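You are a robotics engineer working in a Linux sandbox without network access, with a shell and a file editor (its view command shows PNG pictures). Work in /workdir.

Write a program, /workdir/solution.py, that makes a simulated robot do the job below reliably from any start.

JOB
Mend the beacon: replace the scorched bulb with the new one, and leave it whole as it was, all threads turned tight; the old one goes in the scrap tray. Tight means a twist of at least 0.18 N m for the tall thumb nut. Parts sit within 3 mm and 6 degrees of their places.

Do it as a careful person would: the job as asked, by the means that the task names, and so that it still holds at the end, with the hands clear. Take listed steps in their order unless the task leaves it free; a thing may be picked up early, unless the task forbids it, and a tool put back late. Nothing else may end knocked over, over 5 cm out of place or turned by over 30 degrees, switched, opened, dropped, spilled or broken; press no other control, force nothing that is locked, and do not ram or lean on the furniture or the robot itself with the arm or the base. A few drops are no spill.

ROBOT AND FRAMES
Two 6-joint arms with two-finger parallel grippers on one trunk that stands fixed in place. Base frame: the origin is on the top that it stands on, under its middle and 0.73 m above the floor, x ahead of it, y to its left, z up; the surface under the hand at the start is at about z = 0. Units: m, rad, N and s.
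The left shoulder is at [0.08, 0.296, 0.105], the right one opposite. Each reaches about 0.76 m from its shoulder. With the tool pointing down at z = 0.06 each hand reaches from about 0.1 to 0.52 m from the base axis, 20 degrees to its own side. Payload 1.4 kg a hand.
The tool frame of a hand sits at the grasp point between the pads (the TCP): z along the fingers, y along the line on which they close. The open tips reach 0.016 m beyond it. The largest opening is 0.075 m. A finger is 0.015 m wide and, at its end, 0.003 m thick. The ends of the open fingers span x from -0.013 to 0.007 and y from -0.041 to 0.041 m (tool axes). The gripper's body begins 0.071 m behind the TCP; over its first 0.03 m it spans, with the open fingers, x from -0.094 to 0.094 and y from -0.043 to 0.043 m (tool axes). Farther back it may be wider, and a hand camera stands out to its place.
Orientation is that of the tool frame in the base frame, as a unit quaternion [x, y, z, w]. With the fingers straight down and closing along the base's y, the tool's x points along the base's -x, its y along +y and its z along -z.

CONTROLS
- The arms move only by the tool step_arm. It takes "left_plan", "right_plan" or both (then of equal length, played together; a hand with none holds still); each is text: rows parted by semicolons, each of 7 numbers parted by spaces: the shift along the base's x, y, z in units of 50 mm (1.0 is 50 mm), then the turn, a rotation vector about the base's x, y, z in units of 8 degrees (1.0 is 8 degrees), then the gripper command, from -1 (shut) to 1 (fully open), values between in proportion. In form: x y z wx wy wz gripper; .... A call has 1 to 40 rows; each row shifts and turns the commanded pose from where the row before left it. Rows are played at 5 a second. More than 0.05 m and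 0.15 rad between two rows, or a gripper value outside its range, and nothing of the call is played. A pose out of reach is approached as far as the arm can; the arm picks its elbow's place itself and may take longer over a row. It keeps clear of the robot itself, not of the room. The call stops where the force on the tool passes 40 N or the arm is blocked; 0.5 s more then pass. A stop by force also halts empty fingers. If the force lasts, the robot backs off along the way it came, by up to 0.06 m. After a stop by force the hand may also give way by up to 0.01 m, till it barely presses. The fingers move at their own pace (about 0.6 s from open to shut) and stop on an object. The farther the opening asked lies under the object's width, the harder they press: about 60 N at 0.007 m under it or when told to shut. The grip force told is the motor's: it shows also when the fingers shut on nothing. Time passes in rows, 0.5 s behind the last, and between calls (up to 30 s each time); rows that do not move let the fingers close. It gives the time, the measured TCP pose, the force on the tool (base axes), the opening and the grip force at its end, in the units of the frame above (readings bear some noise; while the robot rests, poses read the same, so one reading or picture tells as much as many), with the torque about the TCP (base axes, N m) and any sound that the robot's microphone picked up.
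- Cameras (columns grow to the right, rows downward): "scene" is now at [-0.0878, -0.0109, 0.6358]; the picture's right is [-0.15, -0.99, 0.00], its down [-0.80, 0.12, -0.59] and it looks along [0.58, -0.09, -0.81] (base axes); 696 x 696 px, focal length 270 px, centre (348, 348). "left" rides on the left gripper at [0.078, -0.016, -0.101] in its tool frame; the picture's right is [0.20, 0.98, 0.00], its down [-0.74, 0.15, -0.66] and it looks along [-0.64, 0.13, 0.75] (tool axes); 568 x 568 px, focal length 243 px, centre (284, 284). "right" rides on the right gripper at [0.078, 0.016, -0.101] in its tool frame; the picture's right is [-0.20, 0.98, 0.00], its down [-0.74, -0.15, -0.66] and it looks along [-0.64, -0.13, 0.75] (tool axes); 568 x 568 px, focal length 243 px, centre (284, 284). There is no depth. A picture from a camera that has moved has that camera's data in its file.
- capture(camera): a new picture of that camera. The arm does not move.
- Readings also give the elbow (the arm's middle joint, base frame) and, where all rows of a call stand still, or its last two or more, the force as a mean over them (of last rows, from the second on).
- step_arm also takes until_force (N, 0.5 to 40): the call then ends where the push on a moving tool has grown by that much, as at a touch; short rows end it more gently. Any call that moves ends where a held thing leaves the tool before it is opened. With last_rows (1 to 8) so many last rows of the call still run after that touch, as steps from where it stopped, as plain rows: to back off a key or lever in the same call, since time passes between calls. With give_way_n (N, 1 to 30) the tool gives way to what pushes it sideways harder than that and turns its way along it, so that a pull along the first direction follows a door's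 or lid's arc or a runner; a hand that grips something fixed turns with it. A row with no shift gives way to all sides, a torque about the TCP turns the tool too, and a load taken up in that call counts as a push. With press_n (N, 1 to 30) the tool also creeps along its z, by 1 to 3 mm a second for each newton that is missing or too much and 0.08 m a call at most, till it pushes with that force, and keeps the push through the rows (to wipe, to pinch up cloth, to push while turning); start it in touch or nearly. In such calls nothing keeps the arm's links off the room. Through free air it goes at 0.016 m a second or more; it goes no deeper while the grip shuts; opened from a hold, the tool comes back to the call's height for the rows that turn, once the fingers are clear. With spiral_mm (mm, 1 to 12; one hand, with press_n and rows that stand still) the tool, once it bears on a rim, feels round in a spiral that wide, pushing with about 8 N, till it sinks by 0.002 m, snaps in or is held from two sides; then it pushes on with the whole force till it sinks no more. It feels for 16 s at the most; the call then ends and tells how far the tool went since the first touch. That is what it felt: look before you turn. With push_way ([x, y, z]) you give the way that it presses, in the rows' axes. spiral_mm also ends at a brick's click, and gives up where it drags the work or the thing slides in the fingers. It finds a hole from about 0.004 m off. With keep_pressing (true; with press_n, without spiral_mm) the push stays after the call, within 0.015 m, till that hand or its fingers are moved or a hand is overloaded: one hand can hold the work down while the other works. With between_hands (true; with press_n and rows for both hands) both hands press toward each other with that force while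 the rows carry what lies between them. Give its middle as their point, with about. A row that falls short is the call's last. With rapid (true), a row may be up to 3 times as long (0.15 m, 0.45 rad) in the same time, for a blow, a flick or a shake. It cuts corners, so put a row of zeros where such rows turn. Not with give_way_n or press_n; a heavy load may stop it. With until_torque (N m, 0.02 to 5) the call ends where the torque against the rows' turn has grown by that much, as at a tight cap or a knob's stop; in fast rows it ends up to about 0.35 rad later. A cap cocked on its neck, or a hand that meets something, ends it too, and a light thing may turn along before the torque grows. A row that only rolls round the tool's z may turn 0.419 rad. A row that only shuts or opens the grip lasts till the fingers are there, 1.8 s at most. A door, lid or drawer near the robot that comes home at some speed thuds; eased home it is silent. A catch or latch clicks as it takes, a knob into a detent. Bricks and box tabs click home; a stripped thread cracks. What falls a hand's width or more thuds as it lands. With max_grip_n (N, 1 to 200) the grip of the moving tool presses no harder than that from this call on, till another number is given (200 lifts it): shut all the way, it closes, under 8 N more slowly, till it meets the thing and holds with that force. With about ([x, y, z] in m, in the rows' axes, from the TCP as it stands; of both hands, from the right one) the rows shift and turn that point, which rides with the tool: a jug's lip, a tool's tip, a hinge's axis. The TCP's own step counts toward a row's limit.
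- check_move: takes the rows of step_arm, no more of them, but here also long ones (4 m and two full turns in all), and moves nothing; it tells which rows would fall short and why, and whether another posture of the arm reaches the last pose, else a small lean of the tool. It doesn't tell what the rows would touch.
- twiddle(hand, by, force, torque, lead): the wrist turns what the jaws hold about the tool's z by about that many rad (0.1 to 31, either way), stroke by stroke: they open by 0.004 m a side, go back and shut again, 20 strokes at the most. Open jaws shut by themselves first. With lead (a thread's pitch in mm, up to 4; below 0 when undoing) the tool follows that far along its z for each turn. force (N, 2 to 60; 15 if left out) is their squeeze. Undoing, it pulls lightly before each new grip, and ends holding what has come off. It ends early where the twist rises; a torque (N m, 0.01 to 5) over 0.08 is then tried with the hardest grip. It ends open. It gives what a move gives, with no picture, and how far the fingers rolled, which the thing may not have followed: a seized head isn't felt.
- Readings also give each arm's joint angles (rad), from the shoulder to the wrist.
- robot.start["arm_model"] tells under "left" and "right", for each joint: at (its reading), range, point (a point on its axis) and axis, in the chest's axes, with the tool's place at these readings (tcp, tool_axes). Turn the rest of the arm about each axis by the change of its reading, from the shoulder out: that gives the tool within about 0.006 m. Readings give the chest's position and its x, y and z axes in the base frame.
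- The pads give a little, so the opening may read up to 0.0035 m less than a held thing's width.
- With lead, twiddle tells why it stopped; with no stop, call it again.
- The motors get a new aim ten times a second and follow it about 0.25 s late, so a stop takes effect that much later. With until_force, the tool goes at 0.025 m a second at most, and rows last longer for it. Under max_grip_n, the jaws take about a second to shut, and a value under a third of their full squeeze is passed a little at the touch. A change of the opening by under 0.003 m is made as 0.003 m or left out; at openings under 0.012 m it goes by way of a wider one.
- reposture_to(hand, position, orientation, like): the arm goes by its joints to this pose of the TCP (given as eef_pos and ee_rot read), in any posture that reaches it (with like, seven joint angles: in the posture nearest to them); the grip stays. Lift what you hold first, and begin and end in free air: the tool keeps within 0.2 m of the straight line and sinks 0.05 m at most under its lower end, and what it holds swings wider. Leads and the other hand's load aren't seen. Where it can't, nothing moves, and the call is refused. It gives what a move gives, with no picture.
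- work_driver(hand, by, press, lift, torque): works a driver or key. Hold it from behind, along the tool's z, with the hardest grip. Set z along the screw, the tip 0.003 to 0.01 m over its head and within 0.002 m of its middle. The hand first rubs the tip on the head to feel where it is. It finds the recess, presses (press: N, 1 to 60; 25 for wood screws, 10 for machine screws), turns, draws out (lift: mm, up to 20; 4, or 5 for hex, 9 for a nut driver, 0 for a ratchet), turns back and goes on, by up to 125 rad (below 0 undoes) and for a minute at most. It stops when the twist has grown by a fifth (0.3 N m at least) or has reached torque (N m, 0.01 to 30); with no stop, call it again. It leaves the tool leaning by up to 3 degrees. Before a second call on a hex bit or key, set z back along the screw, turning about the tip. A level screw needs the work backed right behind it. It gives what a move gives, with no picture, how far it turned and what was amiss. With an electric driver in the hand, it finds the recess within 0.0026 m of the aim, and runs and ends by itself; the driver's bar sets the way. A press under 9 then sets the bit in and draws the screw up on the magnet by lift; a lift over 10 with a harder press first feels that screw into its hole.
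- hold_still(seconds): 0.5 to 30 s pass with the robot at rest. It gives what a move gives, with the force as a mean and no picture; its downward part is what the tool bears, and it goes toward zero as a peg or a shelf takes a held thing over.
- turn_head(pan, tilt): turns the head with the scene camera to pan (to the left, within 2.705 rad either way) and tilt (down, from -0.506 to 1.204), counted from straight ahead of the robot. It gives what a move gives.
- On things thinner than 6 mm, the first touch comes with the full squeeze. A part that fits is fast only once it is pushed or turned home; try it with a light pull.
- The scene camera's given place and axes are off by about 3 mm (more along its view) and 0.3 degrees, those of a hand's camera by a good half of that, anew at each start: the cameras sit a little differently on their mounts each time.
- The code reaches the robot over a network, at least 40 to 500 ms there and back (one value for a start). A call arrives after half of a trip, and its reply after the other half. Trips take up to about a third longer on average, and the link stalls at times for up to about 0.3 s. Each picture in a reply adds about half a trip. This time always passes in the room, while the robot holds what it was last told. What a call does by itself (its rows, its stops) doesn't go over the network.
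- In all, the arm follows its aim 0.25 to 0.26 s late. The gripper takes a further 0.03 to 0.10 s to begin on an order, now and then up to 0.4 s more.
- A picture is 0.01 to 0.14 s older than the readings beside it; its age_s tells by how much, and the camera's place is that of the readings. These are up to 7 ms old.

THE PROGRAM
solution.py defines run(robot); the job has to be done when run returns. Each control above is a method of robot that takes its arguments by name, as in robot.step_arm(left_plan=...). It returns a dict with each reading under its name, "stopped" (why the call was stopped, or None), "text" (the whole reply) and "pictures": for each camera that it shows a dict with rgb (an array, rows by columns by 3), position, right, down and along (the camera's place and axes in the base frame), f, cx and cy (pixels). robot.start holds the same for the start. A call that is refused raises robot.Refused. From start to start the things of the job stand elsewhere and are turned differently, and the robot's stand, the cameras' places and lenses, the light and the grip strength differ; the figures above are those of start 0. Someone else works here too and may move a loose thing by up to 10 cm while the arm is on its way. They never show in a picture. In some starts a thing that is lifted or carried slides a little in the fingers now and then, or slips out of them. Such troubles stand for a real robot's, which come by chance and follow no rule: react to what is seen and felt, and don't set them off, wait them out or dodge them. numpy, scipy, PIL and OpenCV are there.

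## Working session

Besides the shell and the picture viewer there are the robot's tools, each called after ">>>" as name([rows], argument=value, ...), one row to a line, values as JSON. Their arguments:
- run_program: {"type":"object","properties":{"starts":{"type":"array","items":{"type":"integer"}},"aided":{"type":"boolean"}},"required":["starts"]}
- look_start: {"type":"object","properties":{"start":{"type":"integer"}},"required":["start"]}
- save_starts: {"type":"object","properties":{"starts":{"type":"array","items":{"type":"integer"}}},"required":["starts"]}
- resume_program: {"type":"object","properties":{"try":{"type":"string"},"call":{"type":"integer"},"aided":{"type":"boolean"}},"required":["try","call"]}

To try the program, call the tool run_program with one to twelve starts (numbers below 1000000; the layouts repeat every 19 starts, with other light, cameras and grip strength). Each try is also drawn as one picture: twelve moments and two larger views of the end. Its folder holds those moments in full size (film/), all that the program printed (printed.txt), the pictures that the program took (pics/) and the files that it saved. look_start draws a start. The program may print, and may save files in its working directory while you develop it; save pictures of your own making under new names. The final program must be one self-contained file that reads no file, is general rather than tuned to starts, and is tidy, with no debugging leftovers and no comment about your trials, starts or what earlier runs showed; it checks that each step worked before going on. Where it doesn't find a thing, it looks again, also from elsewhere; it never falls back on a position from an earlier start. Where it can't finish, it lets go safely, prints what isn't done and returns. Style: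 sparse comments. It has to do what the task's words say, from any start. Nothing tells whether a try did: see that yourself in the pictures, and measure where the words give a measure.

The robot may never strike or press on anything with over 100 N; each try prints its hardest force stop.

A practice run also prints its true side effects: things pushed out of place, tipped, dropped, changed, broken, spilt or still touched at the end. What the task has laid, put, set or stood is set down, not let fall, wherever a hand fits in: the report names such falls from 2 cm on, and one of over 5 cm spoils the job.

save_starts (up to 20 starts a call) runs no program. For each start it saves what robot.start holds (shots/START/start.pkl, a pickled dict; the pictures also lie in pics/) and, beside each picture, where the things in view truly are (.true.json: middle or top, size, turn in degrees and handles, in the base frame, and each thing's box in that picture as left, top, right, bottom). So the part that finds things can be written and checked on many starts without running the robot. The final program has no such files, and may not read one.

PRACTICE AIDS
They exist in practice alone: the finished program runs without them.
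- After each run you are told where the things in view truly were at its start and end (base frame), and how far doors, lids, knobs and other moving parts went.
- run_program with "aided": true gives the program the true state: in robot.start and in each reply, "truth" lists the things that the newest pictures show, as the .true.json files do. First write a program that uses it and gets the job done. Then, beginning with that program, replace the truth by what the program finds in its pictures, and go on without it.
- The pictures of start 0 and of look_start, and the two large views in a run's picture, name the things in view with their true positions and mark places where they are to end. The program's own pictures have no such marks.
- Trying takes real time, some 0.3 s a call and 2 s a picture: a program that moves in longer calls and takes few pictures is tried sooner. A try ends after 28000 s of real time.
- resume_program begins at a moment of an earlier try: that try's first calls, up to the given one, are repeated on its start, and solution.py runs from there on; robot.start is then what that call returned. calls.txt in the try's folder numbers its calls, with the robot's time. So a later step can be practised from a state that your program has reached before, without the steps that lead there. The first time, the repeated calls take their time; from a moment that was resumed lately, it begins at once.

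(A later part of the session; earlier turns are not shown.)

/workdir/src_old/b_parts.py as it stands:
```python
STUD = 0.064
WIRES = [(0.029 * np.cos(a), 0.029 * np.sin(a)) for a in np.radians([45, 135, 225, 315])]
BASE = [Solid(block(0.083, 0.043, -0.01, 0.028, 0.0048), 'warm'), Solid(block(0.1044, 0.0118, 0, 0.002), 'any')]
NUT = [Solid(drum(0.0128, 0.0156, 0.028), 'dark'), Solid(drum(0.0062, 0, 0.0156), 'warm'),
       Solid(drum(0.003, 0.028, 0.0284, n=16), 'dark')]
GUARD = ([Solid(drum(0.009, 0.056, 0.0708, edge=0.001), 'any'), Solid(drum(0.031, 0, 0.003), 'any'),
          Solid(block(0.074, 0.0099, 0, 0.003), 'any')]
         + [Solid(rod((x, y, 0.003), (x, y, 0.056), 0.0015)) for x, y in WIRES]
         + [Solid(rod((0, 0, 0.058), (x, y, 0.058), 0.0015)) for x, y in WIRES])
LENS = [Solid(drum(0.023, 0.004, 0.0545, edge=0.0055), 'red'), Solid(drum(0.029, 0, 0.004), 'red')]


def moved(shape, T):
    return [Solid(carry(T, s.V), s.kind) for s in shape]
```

```bash
cd /workdir && ls && wc -l src/*.py && cat build.py hook.py
```

```text
Ms.pkl
__pycache__
ba0.py
build.py
cal0.py
cal2.pkl
dbg.py
dev.py
devlib.py
exp.py
fing.py
fit0.py
fr.py
hook.py
kin.py
meas.py
mont.py
pics
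rect.py
runs
shots
solution.py
src
src_old
start0
state
t0.py
t1.py
t_cal.py
t_plan.py
t_scene.py
tips.py
v
  190 src/a_geom.py
  126 src/b_parts.py
  200 src/c_vision.py
  149 src/d_arm.py
  142 src/e_rig.py
  139 src/f_room.py
  209 src/g_eyes.py
  149 src/h_plan.py
  494 src/i_job.py
   11 src/z_run.py
 1809 total
import glob,sys
s=''.join(open(f).read() for f in sorted(glob.glob('/workdir/src/[a-z]_*.py')))
if len(sys.argv)>1:
    o=dict(a.split('=') for a in sys.argv[2:])
    s+=open('/workdir/hook.py').read()+'\nRESUME=%r\nLAST=%r\n'%((o['try'],int(o['call'])) if 'try' in o else None,int(o['last']) if 'last' in o else None)
    if 'extra' in o: s+=open(o['extra']).read()
open('/workdir/solution.py','w').write(s);compile(s,'solution.py','exec')


# ======== development hook
import pickle, sys, os, time, traceback
sys.path.insert(0, '/workdir')
from dbg import drawfit, tile
np.set_printoptions(precision=1, suppress=True, linewidth=190)
U = np.array([1e3, 1e3, 1e3, 57.3, 57.3, 57.3])
class Counting:
    def __init__(s, robot, n=0): s.r, s.n, s.start, s.Refused, s.t = robot, n, robot.start, robot.Refused, 0
    def __getattr__(s, k):
        def f(**a):
            s.n += 1
            r = getattr(s.r, k)(**a); s.t = r.get('t', s.t)
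            for l in r['text'].split('\n'):
                if l.startswith(('heard', 'stopped')) or (k == 'check_move' and 'fall short' in l): log('   !', l[:260])
            return r
        return f
G_ = {}
def log(*a):
    r = G_['robot']; line = '[%d %.0f] ' % (r.n, r.t) + ' '.join(str(x) for x in a)
    open('trace.txt', 'a').write(line + '\n')
_print = print
def print(*a): log('PRINT', *a); _print('[%d]' % G_['robot'].n, *a)
def tr(part):
    job = G_['job']; name = {'thumb nut': 'tall thumb nut', 'guard': 'wire guard', 'lens': 'red lens', 'diffuser': 'clear diffuser'}.get(part.name, part.name)
    c = [t for t in job.rig.now.get('truth') or [] if t['name'] == name]
    if not c or part.pose is None: return ''
    t = min(c, key=lambda t: norm(t['centre'] - part.centre()))
    return 'err %s tilt %.0f/%s' % ((part.centre() - t['centre']) * 1e3, np.degrees(lean(part.pose)), t['tilt'])
def fs(f): return '(%d %.2f %.0f)' % (f.count, f.share, f.merit)
def snap(tag, fits):
    n = G_['robot'].n; os.makedirs('fits', exist_ok=True)
    try: cv2.imwrite('fits/%04d_%s.jpg' % (n, tag.replace(' ', '')), np.ascontiguousarray(drawfit(fits, k=4, pad=25)[..., ::-1]))
    except Exception as e: log('snap failed', e)
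def wrapm(cls, name, after=None, before=None):
    old = getattr(cls, name)
    def new(self, *a, **k):
        if before: before(self, *a, **k)
        r = old(self, *a, **k)
        if after: after(self, r, *a, **k)
        return r
    setattr(cls, name, new)
def desc(T): return "(%.3f,%.3f,%.3f h%.0f t%.0f)" % (*T[:3, 3], np.degrees(heading(np.cross(T[:3, 1], UP))), np.degrees(np.arcsin(-T[2, 0])))
def eyed(tag):
    def f(e, r, part, view, *a, **k):
        near, wide, fit = e.last
        log('  ', tag, part.name, fs(near), fs(wide), 'WIDE' if fit is not near else '', 'off', fit.off * U, (log6(r) * U if isinstance(r, np.ndarray) else round(float(r), 4) if r is not None else r), tr(part)); snap(tag + '_' + part.name, fit)
    return f
for n_ in ('refind', 'in_hand', 'seated'): wrapm(Eyes, n_, eyed(n_))
wrapm(Eyes, 'sightings', lambda e, r, p, v: log('   sightings', v.name, [(round(s, 2), np.round(p.centre(T), 3).tolist()) for s, T in r[:3]]))
def seen(c, f, v, *a, **k):
    log('   beacon', v.name, f.ok, fs(f), f.off * U)
    if not f.ok and f.count > 20: snap('beacon', f)
wrapm(Calibration, 'see_beacon', seen)
wrapm(Job, 'confirm', lambda j, r, p, T: log('confirm', p.name, r, p.place, tr(p)))
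wrapm(Job, 'travel', before=lambda j, h, T=None, *a: log('travel', h, desc(T) if T is not None else 'home'))
wrapm(Rig, 'creep', lambda g, r, h, T, *a, **k: log('   creep', a, gap(T, g.tool(h)) * U, g.now[h + '_contact_force']))
wrapm(Rig, 'settle', lambda g, r, h, T, *a, **k: log('   settle', gap(T, g.tool(h)) * U))
wrapm(Rig, 'jaws', lambda g, r, h, *a: log('   jaws', np.round(a, 4).tolist(), r, g.now[h + '_gripper_force']))
wrapm(Rig, 'anchor', before=lambda g, h: log('   anchor', h, gap(g.chain[h].forward(g.aim[h])[0], g.reading(h)) * U))
wrapm(Job, 'strokes', lambda j, r, n, s, a, b: log('strokes', s[0], np.degrees(s[2:]), round(a, 1), 'twist', j.rig.twist(s[0]), 'w', j.rig.width(s[0]), j.rig.now[s[0] + '_gripper_force']))
wrapm(Rig, 'relax', before=lambda g, h: log('   relax twist', g.twist(h)))
def save(job, i):
    rig = job.rig; keep = rig.robot, rig.now, job.views, job.eyes.__dict__.copy()
    rig.robot, rig.now, job.views = None, {k: v for k, v in rig.now.items() if k != 'pictures'}, []
    job.eyes.last = job.eyes.latest = None
    class P(pickle.Pickler):
        def reducer_override(s, o):
            if isinstance(o, type) and globals().get(o.__name__) is o: return getattr, (NS, o.__name__)
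            return NotImplemented
        def persistent_id(s, o): return 'ns' if o is NS else None
    with open('state_%d.pkl' % keep[0].n, 'wb') as f: P(f).dump((job, i))
    rig.robot, rig.now, job.views = keep[:3]
class NS_:
    def __getattr__(s, k): return globals()[k]
NS = NS_()
def load(path):
    class Un(pickle.Unpickler):
        def persistent_load(s, k): return NS
    return Un(open(path, 'rb')).load()
def run(robot):
    G_['robot'] = rb = Counting(robot)
    if RESUME:
        job, first = load('/workdir/runs/%s/state_%d.pkl' % RESUME); job.rig.robot = rb; rb.n = RESUME[1]
        fresh = make_parts()
        for p, f in zip(job.room.parts, fresh):
            for k, v in f.__dict__.items():
                if k not in ('place', 'pose', 'untouched', 'hand', 'grip', 'taken_from', 'twist') or k not in p.__dict__: setattr(p, k, v)
    else: job, first = Job(rb), 0
    G_['job'] = job
    if 'setup' in globals(): setup(job)
    steps = list(job.steps())
    for i, (name, step) in list(enumerate(steps))[first:LAST]:
        if i: save(job, i)
        _print('[%d %.0f] == %d %s' % (rb.n, rb.t, i, name)); log('==', i, name)
        try: step()
        except (Trouble, Setback, robot.Refused) as trouble:
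            print('Stopped:', trouble); job.give_up(); return
        except Exception:
            _print(traceback.format_exc()); return
    if LAST: save(job, LAST)
    _print('[%d %.0f] done' % (rb.n, rb.t))
```

```bash
cd /workdir && cat src/a_geom.py src/b_parts.py
```

```text
"""Mend the beacon: take it apart, swap the bulb, and build it up again."""
import copy

import cv2
import numpy as np
from scipy.ndimage import map_coordinates
from scipy.spatial import ConvexHull
from scipy.spatial.transform import Rotation

inv = np.linalg.inv
norm = np.linalg.norm
HANDS = ('left', 'right')
UP = np.array([0.0, 0.0, 1.0])
FULL = 0.075


class Trouble(Exception):
    """The job cannot go on."""


class Setback(Exception):
    """A step did not work and is worth another try."""


# ---------------------------------------------------------------- poses

def spin(v):
    v = np.array(v, float)
    return Rotation.from_rotvec(v.reshape(-1, 3)).as_matrix().reshape(v.shape + (3,))


def rotvec(R):
    return Rotation.from_matrix(R[..., :3, :3].reshape(-1, 3, 3)).as_rotvec().reshape(R.shape[:-2] + (3,))


def pose(p=(0, 0, 0), R=np.eye(3)):
    T = np.zeros(np.broadcast_shapes(np.shape(p)[:-1], R.shape[:-2]) + (4, 4))
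    T[..., :3, :3], T[..., :3, 3], T[..., 3, 3] = R, p, 1
    return T


def about(axis, angle):
    return pose(R=spin(np.multiply.outer(angle, np.eye(3)['xyz'.index(axis)])))


def flat(x, y, yaw=0.0, z=0.0):
    return pose((x, y, z)) @ about('z', yaw)


def exp6(x):
    return pose(x[:3], spin(x[3:]))


def log6(T):
    return np.r_[T[:3, 3], rotvec(T)]


def gap(A, B):
    """Shift and turn, in the world's axes, that lead from pose A to pose B."""
    turn = rotvec(B[..., :3, :3] @ A[..., :3, :3].swapaxes(-1, -2))
    return np.concatenate([B[..., :3, 3] - A[..., :3, 3], turn], -1)


def shifted(T, d):
    d = np.asarray(d, float)
    return pose(T[..., :3, 3] + d[..., :3], spin(d[..., 3:]) @ T[..., :3, :3] if d.shape[-1] > 3 else T[..., :3, :3])


def raised(T, dz):
    return shifted(T, np.multiply.outer(dz, UP))


def carry(T, P):
    return np.asarray(P) @ T[..., :3, :3].swapaxes(-1, -2) + (T[:3, 3] if T.ndim == 2 else T[..., None, :3, 3])


def unit(v):
    return np.asarray(v, float) / max(norm(v), 1e-12)


def square(R):
    u, _, v = np.linalg.svd(R)
    return u @ v


def heading(v):
    return np.arctan2(v[..., 1], v[..., 0])


def wrap(a, period=2 * np.pi):
    return (a + period / 2) % period - period / 2


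def lean(T):
    return np.arccos(np.clip(T[..., 2, 2], -1, 1))


def facing(yaw, tilt=0.0):
    """Tool axes: fingers down, leaning by tilt toward the heading yaw, in which the camera looks."""
    return about('z', yaw) @ about('y', -np.asarray(tilt)) @ np.diag([-1.0, 1.0, -1.0, 1.0])


def grid(*axes):
    return [a.ravel() for a in np.meshgrid(*axes, indexing='ij')]


def doubt(T, frame, errors):
    """Covariance of pose T, in its own frame, from errors of shift and turn (columns) in another frame."""
    M = inv(T) @ frame
    R = M[:3, :3]
    A = np.block([[R, np.cross(M[:3, 3], R.T).T], [np.zeros((3, 3)), R]]) @ errors
    return A @ A.T


# ---------------------------------------------------------------- shapes

class Solid:
    """A convex piece; kind says how its outline shows (None: it only hides others)."""

    def __init__(self, points, kind=None):
        self.V, self.kind = np.array(points, float), kind
        self.planes = np.unique(np.round(ConvexHull(self.V).equations, 7), axis=0)
        self.middle = (self.V.min(0) + self.V.max(0)) / 2
        self.radius = norm(self.V - self.middle, axis=1).max()

    def hides(self, eye, P, slack):
        D = P - eye
        length = norm(D, axis=1)
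        near = norm(np.cross(D, self.middle - eye), axis=1) < self.radius * length
        out = np.zeros(len(P), bool)
        if near.any():
            den = D[near] @ self.planes[:, :3].T
            t = -(self.planes[:, :3] @ eye + self.planes[:, 3]) / np.where(np.abs(den) < 1e-12, 1e-12, den)
            t0, t1 = np.where(den < 0, t, -9).max(1), np.where(den >= 0, t, 9).min(1)
            out[near] = (t0 < t1) & (t1 > 0) & (t0 < 1 - (slack / length)[near])
        return out


class Lump:
    """A box with its upright edges rounded by r: the rough bulk of a thing that the arms keep clear of."""

    def __init__(self, r, z0, z1, hx=0.0, hy=0.0, x=0.0, y=0.0):
        self.r, self.half, self.T = r, np.array([hx, hy, (z1 - z0) / 2]), pose((x, y, (z0 + z1) / 2))

    def at(self, T):
        lump = copy.copy(self)
        lump.T = T @ self.T
        return lump

    def distance(self, P):
        def corner(a, b):
            return np.sqrt(np.maximum(a, 0) ** 2 + np.maximum(b, 0) ** 2) + np.minimum(np.maximum(a, b), 0)
        d = np.abs((P - self.T[:3, 3]) @ self.T[:3, :3]) - self.half
        return corner(corner(d[..., 0], d[..., 1]) - self.r, d[..., 2])

    def dots(self):
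        a, k = grid((np.arange(8) + 0.5) * np.pi / 4, (-1, 0, 1))
        way = np.c_[np.cos(a), np.sin(a), 0 * a]
        return carry(self.T, (np.sign(way) + np.outer(k, UP)) * self.half + self.r * way)


def drum(r, z0, z1, x=0.0, edge=0.0, n=32):
    rings = [(r, z0)]
    rings += [(r - edge * (1 - np.cos(b)), z1 - edge * (1 - np.sin(b)))
              for b in np.linspace(0, np.pi / 2, 4 if edge else 1)]
    return np.array([(x + q * np.cos(a), q * np.sin(a), z) for q, z in rings for a in np.arange(n) * 2 * np.pi / n])


def block(hx, hy, z0, z1, edge=0.0, x=0.0):
    arc = np.linspace(0, np.pi / 2, 4 if edge else 1)
    d = np.array([(np.cos(a) * np.cos(b), np.sin(a) * np.cos(b), np.sin(b)) for a in arc for b in arc])
    half = np.array([hx, hy, (z1 - z0) / 2]) - edge
    corners = [np.array([i, j, k]) * (half + edge * d) for i in (-1, 1) for j in (-1, 1) for k in (-1, 1)]
    return np.vstack(corners) + (x, 0, (z0 + z1) / 2)


def rod(a, b, r):
    a, b = np.array(a, float), np.array(b, float)
    u = unit(np.cross(b - a, (0.3, 0.5, 0.8)))
    v = np.cross(unit(b - a), u)
    return np.array([p + r * (u * np.cos(t) + v * np.sin(t)) for p in (a, b) for t in np.arange(10) * np.pi / 5])


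def fingers(width, kind='dark'):
    levels = [(0.0162, 0.005, -0.0073, 0.00255), (-0.012, 0.0058, -0.0289, 0.007), (-0.062, 0.006, -0.0492, 0.0278)]
    return [Solid([(x, side * (width / 2 + 0.0004 + y), z) for z, near, far, thick in pair
                   for x, y in ((near, 0), (far, 0), (near, thick), (far, 0.3 * thick))], kind)
            for side in (-1, 1) for pair in zip(levels, levels[1:])]


# ---------------------------------------------------------------- the things of the job

STUD, PITCH, THREAD = 0.064, 0.001, 0.006
WIRES = [(0.029 * np.cos(a), 0.029 * np.sin(a)) for a in np.radians([45, 135, 225, 315])]

BASE = ([Solid(block(0.083, 0.043, -0.01, 0.028, 0.0048), 'warm'), Solid(block(0.1044, 0.0118, 0, 0.002), 'any'),
         Solid(drum(0.02, 0.028, 0.033), 'any'), Solid(drum(0.012, 0.033, 0.038), 'dark')]
        + [Solid(drum(0.009, 0.028, 0.032, x), 'any') for x in (-STUD, STUD)]
        + [Solid(drum(0.003, 0.032, 0.046, x, n=16), 'any') for x in (-STUD, STUD)])
BASE_BULK = [Lump(0.004, 0, 0.028, 0.079, 0.039), Lump(0, 0, 0.005, 0.105, 0.012), Lump(0.02, 0.028, 0.038),
             Lump(0.004, 0.028, 0.046, x=-STUD), Lump(0.004, 0.028, 0.046, x=STUD)]

TRAY = [Solid(block(0.06, 0.045, 0, 0.026, 0.003), 'warm')]
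TRAY_FLOOR = 0.004
TRAY_BULK = ([Lump(0, 0, TRAY_FLOOR, 0.06, 0.045)]
             + [Lump(0.003, 0, 0.026, 0, 0.042, x=x) for x in (-0.057, 0.057)]
             + [Lump(0.003, 0, 0.026, 0.057, 0, y=y) for y in (-0.042, 0.042)])

EASEL = about('x', np.radians(-29.5))
LEAFLET = [Solid(carry(EASEL, block(0.2124, 0.001, 0, 0.303)), 'warm')]
LEAFLET_BULK = [Lump(0.005, 0, 0.305, 0.212, 0.01, y=0.01).at(EASEL), Lump(0, 0, 0.12, 0.212, 0.06, y=0.135)]


def moved(shape, T, shown=True):
    solids = [copy.copy(s) for s in shape]
    for s in solids:
        normals = s.planes[:, :3] @ T[:3, :3].T
        s.V, s.middle, s.kind = carry(T, s.V), carry(T, s.middle), s.kind if shown else None
        s.planes = np.c_[normals, s.planes[:, 3] - normals @ T[:3, 3]]
    return solids


class Part:
    """A loose part: its make, its seat on the beacon, and where it is now.

    It is pinched at height pinch, depth beyond the TCP, where it is width wide. Over its seat, the tight fit
    begins at height mouth, and it is free of what it covers at height clear. It rests at the angles in leans.
    """

    def __init__(self, name, shape, bulk, seat, width, pinch, depth, force, mouth, clear, leans,
                 tilt=0.25, turned=True, threaded=False):
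        self.name, self.shape, self.bulk, self.seat = name, shape, bulk, pose(seat)
        self.width, self.pinch, self.depth, self.force, self.tilt = width, pinch, depth, force, tilt
        self.mouth, self.clear, self.leans = mouth, clear, np.radians(leans)
        self.turned, self.threaded = turned, threaded
        self.V = np.vstack([s.V for s in shape])
        self.middle = np.array([0, 0, self.V[:, 2].max() / 2])
        self.radius = norm(self.V[:, :2], axis=1).max()
        self.place, self.pose, self.untouched = 'seat', None, True
        self.hand = self.grip = None
        self.taken_from = self.twist = 0.0

    def laid(self, R, xy, floor=0.0):
        """Poses with the turns R that touch the floor and have the part's middle over xy."""
        middle = R[..., :3, :3] @ self.middle
        low = (R[..., 2, :3] @ self.V.T).min(-1)
        return shifted(R, np.stack(np.broadcast_arrays(*(xy - middle[..., :2]).T, floor - low), -1))

    def rests(self, xy, step=np.pi / 12, floor=0.0):
        turns = [about('z', yaw) @ about('y', a) @ about('z', np.pi / 2) for a in self.leans
                 for yaw in (np.arange(0, 2 * np.pi, step) if np.sin(a) > 0.1 else
                             [0] if self.turned else np.arange(0, np.pi, step / 2))]
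        return self.laid(np.array(turns), xy, floor)

    def settled(self, T, floor=0.0):
        """The rest that the part comes to when let go at T."""
        off = self.leans[np.abs(self.leans - lean(T)).argmin()] - lean(T)
        R = pose(R=spin(off * unit(np.cross(UP, T[:3, 2]))) @ T[:3, :3])
        return self.laid(R, self.centre(T)[:2], floor)

    def centre(self, T=None):
        return carry(self.pose if T is None else T, self.middle)

    def upright(self):
        return lean(self.pose) < 0.3

    def held_at(self, yaw, tilt):
        """Tool poses in the part's frame; from the side the fingers reach only a little past its axis."""
        depth = np.where(np.abs(tilt) < 0.8, self.depth, 0.016 - min(0.2 * self.width, 0.008))
        return pose((0, 0, self.pinch)) @ facing(yaw, tilt) @ pose(np.multiply.outer(-depth, UP))

    def held_by_ends(self, down, tilt, side, skew, aside):
        R = about('z', down) @ about('x', skew) @ about('z', tilt) @ about('y', np.pi / 2) @ about('z', side * np.pi / 2)
        return pose(self.middle) @ R @ pose(np.outer(aside, (1, 0, 0)) - 0.0115 * UP)

    def pinched(self, grip):
        """The point between the pads, and the part's width there."""
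        return (self.middle, 2 * self.middle[2]) if abs(grip[2, 1]) > 0.7 else (self.pinch * UP, self.width)

    def squeezed(self, grip):
        """The grip after the pads have centred the part and turned it flat against them."""
        point, T = self.pinched(grip)[0], inv(grip)
        axis = T[:3, 2]
        flush = unit(axis * ((0, 1, 0) if abs(axis[1]) > 0.7 else (1, 0, 1)))
        R = spin(np.cross(axis, flush)) @ T[:3, :3]
        return inv(pose(carry(T, point) * (1, 0, 1) - R @ point, R))


def make_parts():
    nut = [Solid(drum(0.0128, 0.0156, 0.028), 'dark'), Solid(drum(0.0062, 0, 0.0156), 'warm'),
           Solid(drum(0.003, 0.028, 0.0284, n=16), 'dark')]
    guard = ([Solid(drum(0.009, 0.056, 0.0708, edge=0.001), 'any'), Solid(drum(0.031, 0, 0.003), 'any'),
              Solid(block(0.074, 0.0099, 0, 0.003), 'any')]
             + [Solid(rod((x, y, 0.003), (x, y, 0.056), 0.0015)) for x, y in WIRES]
             + [Solid(rod((0, 0, 0.058), (x, y, 0.058), 0.0015)) for x, y in WIRES])
    guard_bulk = [Lump(0.002, 0, 0.0595, 0.02, 0.02), Lump(0.009, 0.056, 0.071), Lump(0, 0, 0.003, 0.074, 0.01),
                  Lump(0.031, 0, 0.003)]
    lens = [Solid(drum(0.023, 0.004, 0.0545, edge=0.0055), 'red'), Solid(drum(0.029, 0, 0.004), 'red')]
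    diffuser = [Solid(drum(0.0167, 0, 0.047, edge=0.003), 'any')]

    def bulb(name, kind, force):
        shape = [Solid(drum(0.01, 0.014, 0.04, edge=0.0025), kind), Solid(drum(0.0075, 0, 0.014), 'any'),
                 Solid(drum(0.005, 0.04, 0.0404, n=16), 'any')]
        return Part(name, shape, [Lump(0.01, 0, 0.04)], (0, 0, 0.028), 0.02, 0.029, 0.008, force, 0.01, 0.01,
                    (0, 90, 180))

    return [Part('thumb nut', nut, [Lump(0.0128, 0, 0.028)], (x, 0, 0.035), 0.0256, 0.0218, 0.0097, 20, 0.011, 0.011,
                 (0, 67, 90, 180), tilt=0.0, threaded=True) for x in (STUD, -STUD)] + [
        Part('guard', guard, guard_bulk, (0, 0, 0.032), 0.018, 0.0665, 0.011, 30, 0.014, 0.051, (0, 99), turned=False),
        Part('lens', lens, [Lump(0.023, 0, 0.0545), Lump(0.029, 0, 0.004)], (0, 0, 0.028), 0.047, 0.036, 0.004, 15,
             0.005, 0.047, (0, 97, 180)),
        Part('diffuser', diffuser, [Lump(0.0167, 0, 0.047)], (0, 0, 0.028), 0.0334, 0.032, 0.004, 12, 0.005, 0.04,
             (0, 90, 180)),
        bulb('scorched bulb', 'dark', 18), bulb('new bulb', 'light', 28)]
```

```bash
cd /workdir && cat src/c_vision.py src/d_arm.py
```

```text
# ---------------------------------------------------------------- outlines in pictures

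class View:
    """A picture, the camera's pose, and what of the robot's own hand blocks the sight."""

    def __init__(self, picture, name):
        self.rgb, self.f, self.name = picture['rgb'], picture['f'], name
        self.c = np.array([picture['cx'], picture['cy']]) - 0.5
        self.given = pose(picture['position'], square(np.array([picture[k] for k in ('right', 'down', 'along')]).T))
        self.T, self.own = self.given, []
        self.last_row = self.rgb.shape[0] - 5 if name == 'scene' else 372
        self.blind = np.zeros(self.rgb.shape[:2], np.uint8)
        self.blind[self.last_row:] = 1
        rgb = self.rgb.astype(np.float32)
        tone = np.log(cv2.GaussianBlur(rgb, (0, 0), 1.0) + 12)
        self.F = np.dstack([cv2.GaussianBlur(rgb.mean(2), (0, 0), 0.7),
                            tone[..., 0] - tone[..., 2], tone[..., 0] - tone[..., 1]])
        self._slopes = {}

    def shut_out(self, solids):
        self.own = solids
        for s in solids:
            cover(self.blind, self.flatten(s.V), 3)

    def flatten(self, Pc):
        return self.c + self.f * Pc[..., :2] / np.maximum(Pc[..., 2:], 1e-3)

    def pixel(self, P):
        return self.flatten(carry(inv(self.T), P))

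    def ground(self, uv, z=0.0):
        uv = np.asarray(uv, float)
        d = np.concatenate([(uv - self.c) / self.f, np.ones(uv.shape[:-1] + (1,))], -1) @ self.T[:3, :3].T
        return self.T[:3, 3] + d * (z - self.T[2, 3]) / np.minimum(d[..., 2:], -1e-3)

    def inside(self, uv):
        return (uv > 4).all(-1) & (uv[..., 0] < self.rgb.shape[1] - 5) & (uv[..., 1] < self.last_row)

    def read(self, uv):
        at = [uv[..., 1], uv[..., 0]]
        return np.stack([map_coordinates(self.F[..., k], at, order=1, mode='nearest') for k in range(3)], -1)

    def slopes(self, blur):
        if blur not in self._slopes:
            G = cv2.GaussianBlur(self.F, (0, 0), blur)
            g = np.stack([cv2.Sobel(G, -1, 1, 0), cv2.Sobel(G, -1, 0, 1)], -1) * (0.5 + blur) / 4
            g[..., 0, :] /= G[..., :1] + 25
            g[self.blind > 0] = 0
            self._slopes[blur] = g
        return self._slopes[blur]


def cover(mask, uv, border):
    hull = cv2.convexHull(np.clip(uv, -3000, 3000).round().astype(np.int32))
    cv2.fillConvexPoly(mask, hull, 1)
    cv2.polylines(mask, [hull], True, 1, 2 * border + 1)


KINDS = ('dark', 'warm', 'red', 'light', 'any')
SEEN = 0.4


def strength(kind, g):
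    """How well a step g (inside minus outside: lightness, warmth, redness) suits an outline of that kind."""
    light, warm, red = g[..., 0], g[..., 1], g[..., 2]
    return np.choose(kind, [-light, 0.7 * np.abs(light) + 2.5 * warm, 0.6 * red, light, norm(g, axis=-1)])


def outline(view, shape, T, others=(), step=2.5, hide=True):
    """Visible outline of a shape: points in its own frame, outward normals in the picture, kinds, pieces."""
    M = inv(view.T) @ T
    found = []
    for i, s in enumerate(shape):
        Pc = carry(M, s.V)
        if s.kind is None or Pc[:, 2].min() < 0.005:
            continue
        uv = view.flatten(Pc)
        a = cv2.convexHull(uv.astype(np.float32), returnPoints=False).ravel()
        b = np.roll(a, -1)
        side = norm(uv[b] - uv[a], axis=1) + 1e-9
        ends = np.r_[0, np.cumsum(side)]
        at = np.arange(step / 2, min(ends[-1], 4000), step)
        k = np.searchsorted(ends, at) - 1
        a, b, t = a[k], b[k], (at - ends[k]) / side[k]
        t = (t * Pc[a, 2] / (t * Pc[a, 2] + (1 - t) * Pc[b, 2]))[:, None]
        n = (uv[b] - uv[a])[:, ::-1] * (1, -1) / side[k, None]
        n *= np.sign(((uv[a] - uv.mean(0)) * n).sum(1))[:, None]
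        found.append((s.V[a] * (1 - t) + s.V[b] * t, n, np.full(len(k), KINDS.index(s.kind)), np.full(len(k), i)))
    if not found:
        return np.zeros((0, 3)), np.zeros((0, 2)), np.zeros(0, int), np.zeros(0, int)
    P, n, kind, piece = (np.concatenate(x) for x in zip(*found))
    Pc = carry(M, P)
    ok = carry(T, P)[:, 2] > -0.003
    screens = [(s, T) for s in shape] + [(s, np.eye(4)) for s in others]
    if hide:
        ok &= view.inside(view.flatten(Pc))
        screens += [(s, view.T) for s in view.own]
    pixel = np.c_[n, np.zeros(len(n))] * Pc[:, 2:] / view.f @ M[:3, :3]
    rays = carry(T, np.vstack([P, P + 2.2 * pixel, P - 2.2 * pixel]))
    slack = np.repeat([3e-4, 2e-3, 2e-3], len(P))
    for i, (s, S) in enumerate(screens):
        back = inv(S)
        ok &= ~s.hides(carry(back, view.T[:3, 3]), carry(back, rays), slack).reshape(3, -1).any(0) | (piece == i)
    return P[ok], n[ok], kind[ok], piece[ok]


def nearest_edges(view, uv, n, kind, reach):
    s = np.arange(-reach - 1.5, reach + 1.51, 0.5)
    F = view.read(uv[:, None] + s[None, :, None] * n[:, None])
    g = F[:, :-4] - F[:, 4:]
    g[..., 0] /= F[..., 0].mean(1, keepdims=True) + 25
    s, score = s[2:-2], strength(kind[:, None], g)
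    peak = (score[:, 1:-1] >= score[:, :-2]) & (score[:, 1:-1] >= score[:, 2:])
    k = np.argmax(np.clip(score[:, 1:-1], 0, None) * np.exp(-0.75 * (s[1:-1] / reach) ** 2) * peak, 1) + 1
    i = np.arange(len(k))
    a, b, c = score[i, k - 1], score[i, k], score[i, k + 1]
    d = s[k] + 0.5 * np.clip(0.5 * (a - c) / np.minimum(a - 2 * b + c, -1e-9), -1, 1)
    return d, np.clip((b - 0.03) / 0.1, 0, 1) * peak[i, k - 1]


class Fit:
    """Pose of a shape that lays its outline on the edges in some views, given a prior (mean T0, covariance S)."""

    def __init__(self, views, shape, T0, S, others=(), start=None, reaches=(4, 3, 2, 2)):
        self.T, self.views = T0 if start is None else start, views
        prior = inv(S)
        for reach in reaches:
            self.marks = []
            for v in views:
                P, n, kind, piece = outline(v, shape, self.T, others)
                uv = v.pixel(carry(self.T, P))
                d, w = nearest_edges(v, uv, n, kind, reach)
                self.marks.append([P, n, uv + d[:, None] * n, w, d, piece])
            for _ in range(5):
                self.info, pull = np.zeros((6, 6)), np.zeros(6)
                for v, m in zip(views, self.marks):
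                    P, n, target, w = m[:4]
                    M = inv(v.T) @ self.T
                    Pc = carry(M, P)
                    m[4] = r = ((target - v.flatten(Pc)) * n).sum(1)
                    g = v.f / Pc[:, 2:] * np.c_[n, -(n * Pc[:, :2]).sum(1) / Pc[:, 2]] @ M[:3, :3]
                    J, W = np.c_[g, np.cross(P, g)], 2 * w / (1 + (r / (0.3 * reach)) ** 2) ** 2
                    self.info += J.T @ (J * W[:, None])
                    pull += J.T @ (W * r)
                off = log6(inv(T0) @ self.T)
                self.T = self.T @ exp6(np.linalg.solve(self.info + prior, pull - prior @ off))
        self.off = log6(inv(T0) @ self.T)
        self.cov = inv(self.info + prior)
        self.good = np.concatenate([(m[3] > 0.2) & (np.abs(m[4]) < 0.9) for m in self.marks])
        self.count = int(self.good.sum())
        self.share = self.count / max(len(self.good), 12)
        self.merit = sum((m[3] * np.exp(-m[4] ** 2) - 0.2).sum() for m in self.marks)


def scores(view, P, n, kind, blur, cap=0.1):
    """Mean edge support of outline points P (hypotheses by points by 3, world) with picture normals n."""
    uv = view.pixel(P)
    seen = view.inside(uv)
    ij = np.clip(np.round(uv).astype(int), 0, view.rgb.shape[0] - 1)
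    g = -(view.slopes(blur)[ij[..., 1], ij[..., 0]] * n[..., None, :]).sum(-1)
    s = strength(kind, g)
    return (s / (np.abs(s) + cap) * seen).sum(-1) / max(len(kind), 1)


def swing(view, shape, T, span, others=()):
    """Best start for a fit among small swings of the camera, up to span pixels."""
    P, n, kind, _ = outline(view, shape, T, others, step=5, hide=False)
    Pc = carry(inv(view.T) @ T, P)
    line = np.arange(-span, span + 0.1, 2) / view.f
    turns = spin(np.transpose(grid(line, line, np.radians([-5, -2.5, 0, 2.5, 5]) if span > 12 else [0])))
    s = np.concatenate([scores(view, carry(view.T, Pc @ R.swapaxes(1, 2)), n, kind, 1.3)
                        for R in np.array_split(turns, 1 + len(turns) // 500)])
    return view.T @ pose(R=turns[s.argmax()]) @ inv(view.T) @ T


def hunt(view, shape, guesses, span, others=(), blur=1.0, plane=np.eye(3)[:2]):
    """Slide each guessed pose in a plane, up to span either way: (edge support, pose), the best first."""
    step = max(1.1 * blur * norm(guesses[0][:3, 3] - view.T[:3, 3]) / view.f, span / 40)
    line = np.arange(-int(span / step), int(span / step) + 1) * step
    shifts = np.transpose(grid(line, line)) @ plane
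    found = []
    for T in guesses:
        P, n, kind, _ = outline(view, shape, T, others, step=2, hide=False)
        k = slice(0, None, 1 + len(P) // 120)
        s = scores(view, carry(T, P[k]) + shifts[:, None], n[k], kind[k], blur)
        found.append((s.max(), shifted(T, shifts[s.argmax()])))
    return sorted(found, key=lambda f: -f[0])


def peaks(measure, size, count, least):
    """Pixels where a picture-sized measure, blurred by size, is highest."""
    soft = cv2.GaussianBlur(measure.astype(np.float32), (0, 0), size)
    rows, columns = np.nonzero((soft >= cv2.dilate(soft, np.ones((2 * int(2 * size) + 1,) * 2))) & (soft > least))
    return np.c_[columns, rows][np.argsort(-soft[rows, columns])[:count]]


def spread(*sigmas):
    return np.diag(np.square(sigmas))


# ---------------------------------------------------------------- the arms

class Chain:
    """Kinematics of one arm from the robot's own model."""

    def __init__(self, start, hand):
        m, used = start['arm_model'][hand], [0, 1, 3, 4, 5, 6]
        chest = pose(start['chest position'], square(np.array(start['chest axes']).T))
        self.at, self.range = np.array(m['at'])[used], np.array(m['range'])[used]
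        self.points = carry(chest, np.array(m['point'])[used])
        self.axes = np.array([unit(a) for a in np.array(m['axis'])[used]]) @ chest[:3, :3].T
        self.tool = chest @ pose(m['tcp'], square(np.array(m['tool_axes']).T))
        self.foot = self.points[0, :2]
        self.ahead = heading(self.tool[:2, 3] - self.foot)
        self.cross = [np.cross(np.eye(3), axis) for axis in self.axes]

    def forward(self, q):
        """Tool pose, Jacobian and a point on each joint's axis; q may hold many postures."""
        R, t = np.eye(3), np.zeros(3)
        axes, points = np.zeros(q.shape + (3,)), np.zeros(q.shape + (3,))
        for i, K in enumerate(self.cross):
            axes[..., i, :], points[..., i, :] = R @ self.axes[i], R @ self.points[i] + t
            a = (q[..., i] - self.at[i])[..., None, None]
            R = R @ (np.eye(3) + np.sin(a) * K + (1 - np.cos(a)) * (K @ K))
            t = points[..., i, :] - R @ self.points[i]
        T = pose(t, R) @ self.tool
        J = np.concatenate([np.cross(axes, T[..., None, :3, 3] - points), axes], -1)
        return T, J.swapaxes(-1, -2), points

    def solve(self, T, near=None):
        """Joint angles for tool poses T; NaN where there are none."""
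        shape, T = T.shape[:-2] + (6,), T.reshape(-1, 4, 4)
        q = np.zeros((len(T), 6)) + ((0, 0.2, 1.7, 1.0, 1.57, 0) if near is None else near)
        if near is None:
            out = heading(T[:, :2, 3] - 0.15 * T[:, :2, 2] - self.foot)
            q[:, 0] = self.at[0] + wrap(out - self.ahead) * self.axes[0, 2]
            q[:, 5] = wrap(heading(np.cross(T[:, :3, 1], UP)) - out) * np.sign(self.axes[5, 2])
        k = np.arange(len(T))
        for _ in range(20):
            now, J, _ = self.forward(q[k])
            e = gap(now, T[k])
            off = np.abs(e).max(1) > 2e-5
            k, J, e = k[off], J[off], e[off]
            if not len(k):
                break
            d = np.linalg.solve(J.swapaxes(1, 2) @ J + 1e-5 * np.eye(6), J.swapaxes(1, 2) @ e[..., None])[..., 0]
            q[k] += d / np.maximum(1, 2 * np.abs(d).max(1, keepdims=True))
        q[k] = np.nan
        return q.reshape(shape)

    def margin(self, q):
        return np.nan_to_num(np.minimum(q - self.range[:, 0], self.range[:, 1] - q).min(-1), nan=-1)

    def load(self, q):
        """Rough gravity torques on the joints."""
        T, J, points = self.forward(q)
        p = np.moveaxis(points, -2, 0)
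        masses = [((p[1] + p[2]) / 2, 12, 2), ((p[2] + p[3]) / 2, 9, 3), (p[4], 4, 4),
                  ((p[5] + T[..., :3, 3]) / 2, 8, 6)]
        moments = sum(np.cross(at[..., None, :] - points, -weight * UP) * (np.arange(6) < joints)[:, None]
                      for at, weight, joints in masses)
        return (moments * J[..., 3:, :].swapaxes(-1, -2)).sum(-1)


MOUNT = {'left': pose((0.0775, -0.0159, -0.1007), spin(np.radians([-34.33, -27.95, 74.72]))),
         'right': pose((0.0774, 0.0162, -0.10145), spin(np.radians([-29.47, -36.25, 96.83])))}
PLAY = np.radians([0.1, 0.1, 0.1, 0.15, 0.15, 0.2])


class Calibration:
    """Kalman filter over the beacon's place, each arm's joint offsets and sag, and the cameras' mounts."""
    FIRST = {'left': 3, 'right': 19, 'scene': 35}

    def __init__(self, start):
        self.chain = {h: Chain(start, h) for h in HANDS}
        arm = np.r_[np.radians([1.0, 1.0, 1.0, 2.0, 2.5, 3.5]), 0.001, 0.001, 0.004, 0.004, [0.0012] * 3, [0.002] * 3]
        self.P = np.diag(np.r_[0.02, 0.02, 0.15, arm, arm, [0.003] * 3, [0.005] * 3] ** 2)
        self.x = np.zeros(len(self.P))

    def beacon(self, x=None):
        return flat(*(self.x if x is None else x)[:3])

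    def bend(self, hand, q, x=None):
        a = (self.x if x is None else x)[self.FIRST[hand]:]
        return a[:6] + np.r_[0, a[6:10], 0] * self.chain[hand].load(q)

    def mount(self, hand, x=None):
        a = (self.x if x is None else x)[self.FIRST[hand]:]
        return MOUNT[hand] @ exp6(a[10:16])

    def tool(self, hand, q, x=None):
        return self.chain[hand].forward(q + self.bend(hand, q, x))[0]

    def joints(self, hand, T, near=None):
        """Joint readings at which the tool truly is at T."""
        q = self.chain[hand].solve(T, None if near is None else near + self.bend(hand, near))
        return q - self.bend(hand, q - self.x[self.FIRST[hand]:][:6])

    def camera(self, view, x=None):
        x = self.x if x is None else x
        if view.name == 'scene':
            return view.given @ exp6(x[self.FIRST['scene']:])
        return self.tool(view.name, view.q, x) @ self.mount(view.name, x)

    def expect(self, seen):
        """Jacobian of the pose seen(x), as a small move in its own frame, with respect to the state."""
        back = inv(seen(self.x))
        return np.array([log6(back @ seen(self.x + d)) / 1e-5 for d in 1e-5 * np.eye(len(self.x))]).T

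    def learn(self, G, S, fit):
        PG = self.P @ G.T
        self.x = self.x + PG @ np.linalg.solve(S, fit.off)
        self.P = self.P - PG @ fit.info @ inv(np.eye(6) + S @ fit.info) @ PG.T
        self.P = (self.P + self.P.T) / 2

    def see_fingers(self, view, width):
        own, view.own = view.own, []
        G = self.expect(lambda x: inv(self.mount(view.name, x)))
        S = G @ self.P @ G.T + spread(1e-4, 1e-4, 1e-4, 5e-4, 5e-4, 5e-4)
        fit = Fit([view], fingers(width), view.T @ inv(self.mount(view.name)), S, reaches=(7, 5, 3, 2, 2))
        view.own = own
        if fit.count > 90:
            self.learn(G, S, fit)
        return fit

    def see_beacon(self, view, shape, others=()):
        """Fit the beacon in a view; a good fit teaches the filter and sets the view's pose."""
        B, before = self.beacon(), view.T
        view.T = self.camera(view)
        G = self.expect(lambda x: inv(self.camera(view, x)) @ self.beacon(x))
        S = G @ self.P @ G.T + spread(2e-4, 2e-4, 2e-4, 1e-3, 1e-3, 1e-3)
        if view.name != 'scene':
            T, J, _ = self.chain[view.name].forward(view.q)
            S = S + doubt(B, pose(T[:3, 3]), J * PLAY)
        pixels = np.sqrt(np.trace(S[:3, :3])) * view.f / norm(view.T[:3, 3] - B[:3, 3])
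        if pixels > 2.5:
            start = swing(view, shape, B, min(44, 2 * int(1.5 * pixels + 2)))
            fit = Fit([view], shape, B, S, others, start, (6, 5, 4, 3, 2, 2))
        else:
            fit = Fit([view], shape, B, S, others)
        fit.ok = fit.count > 45 and fit.share > 0.45 and fit.off @ np.linalg.solve(S, fit.off) < 50
        if fit.ok:
            seen = inv(view.T) @ fit.T
            self.learn(G, S, fit)
            before = self.beacon() @ inv(seen)
        view.T = before
        return fit
```

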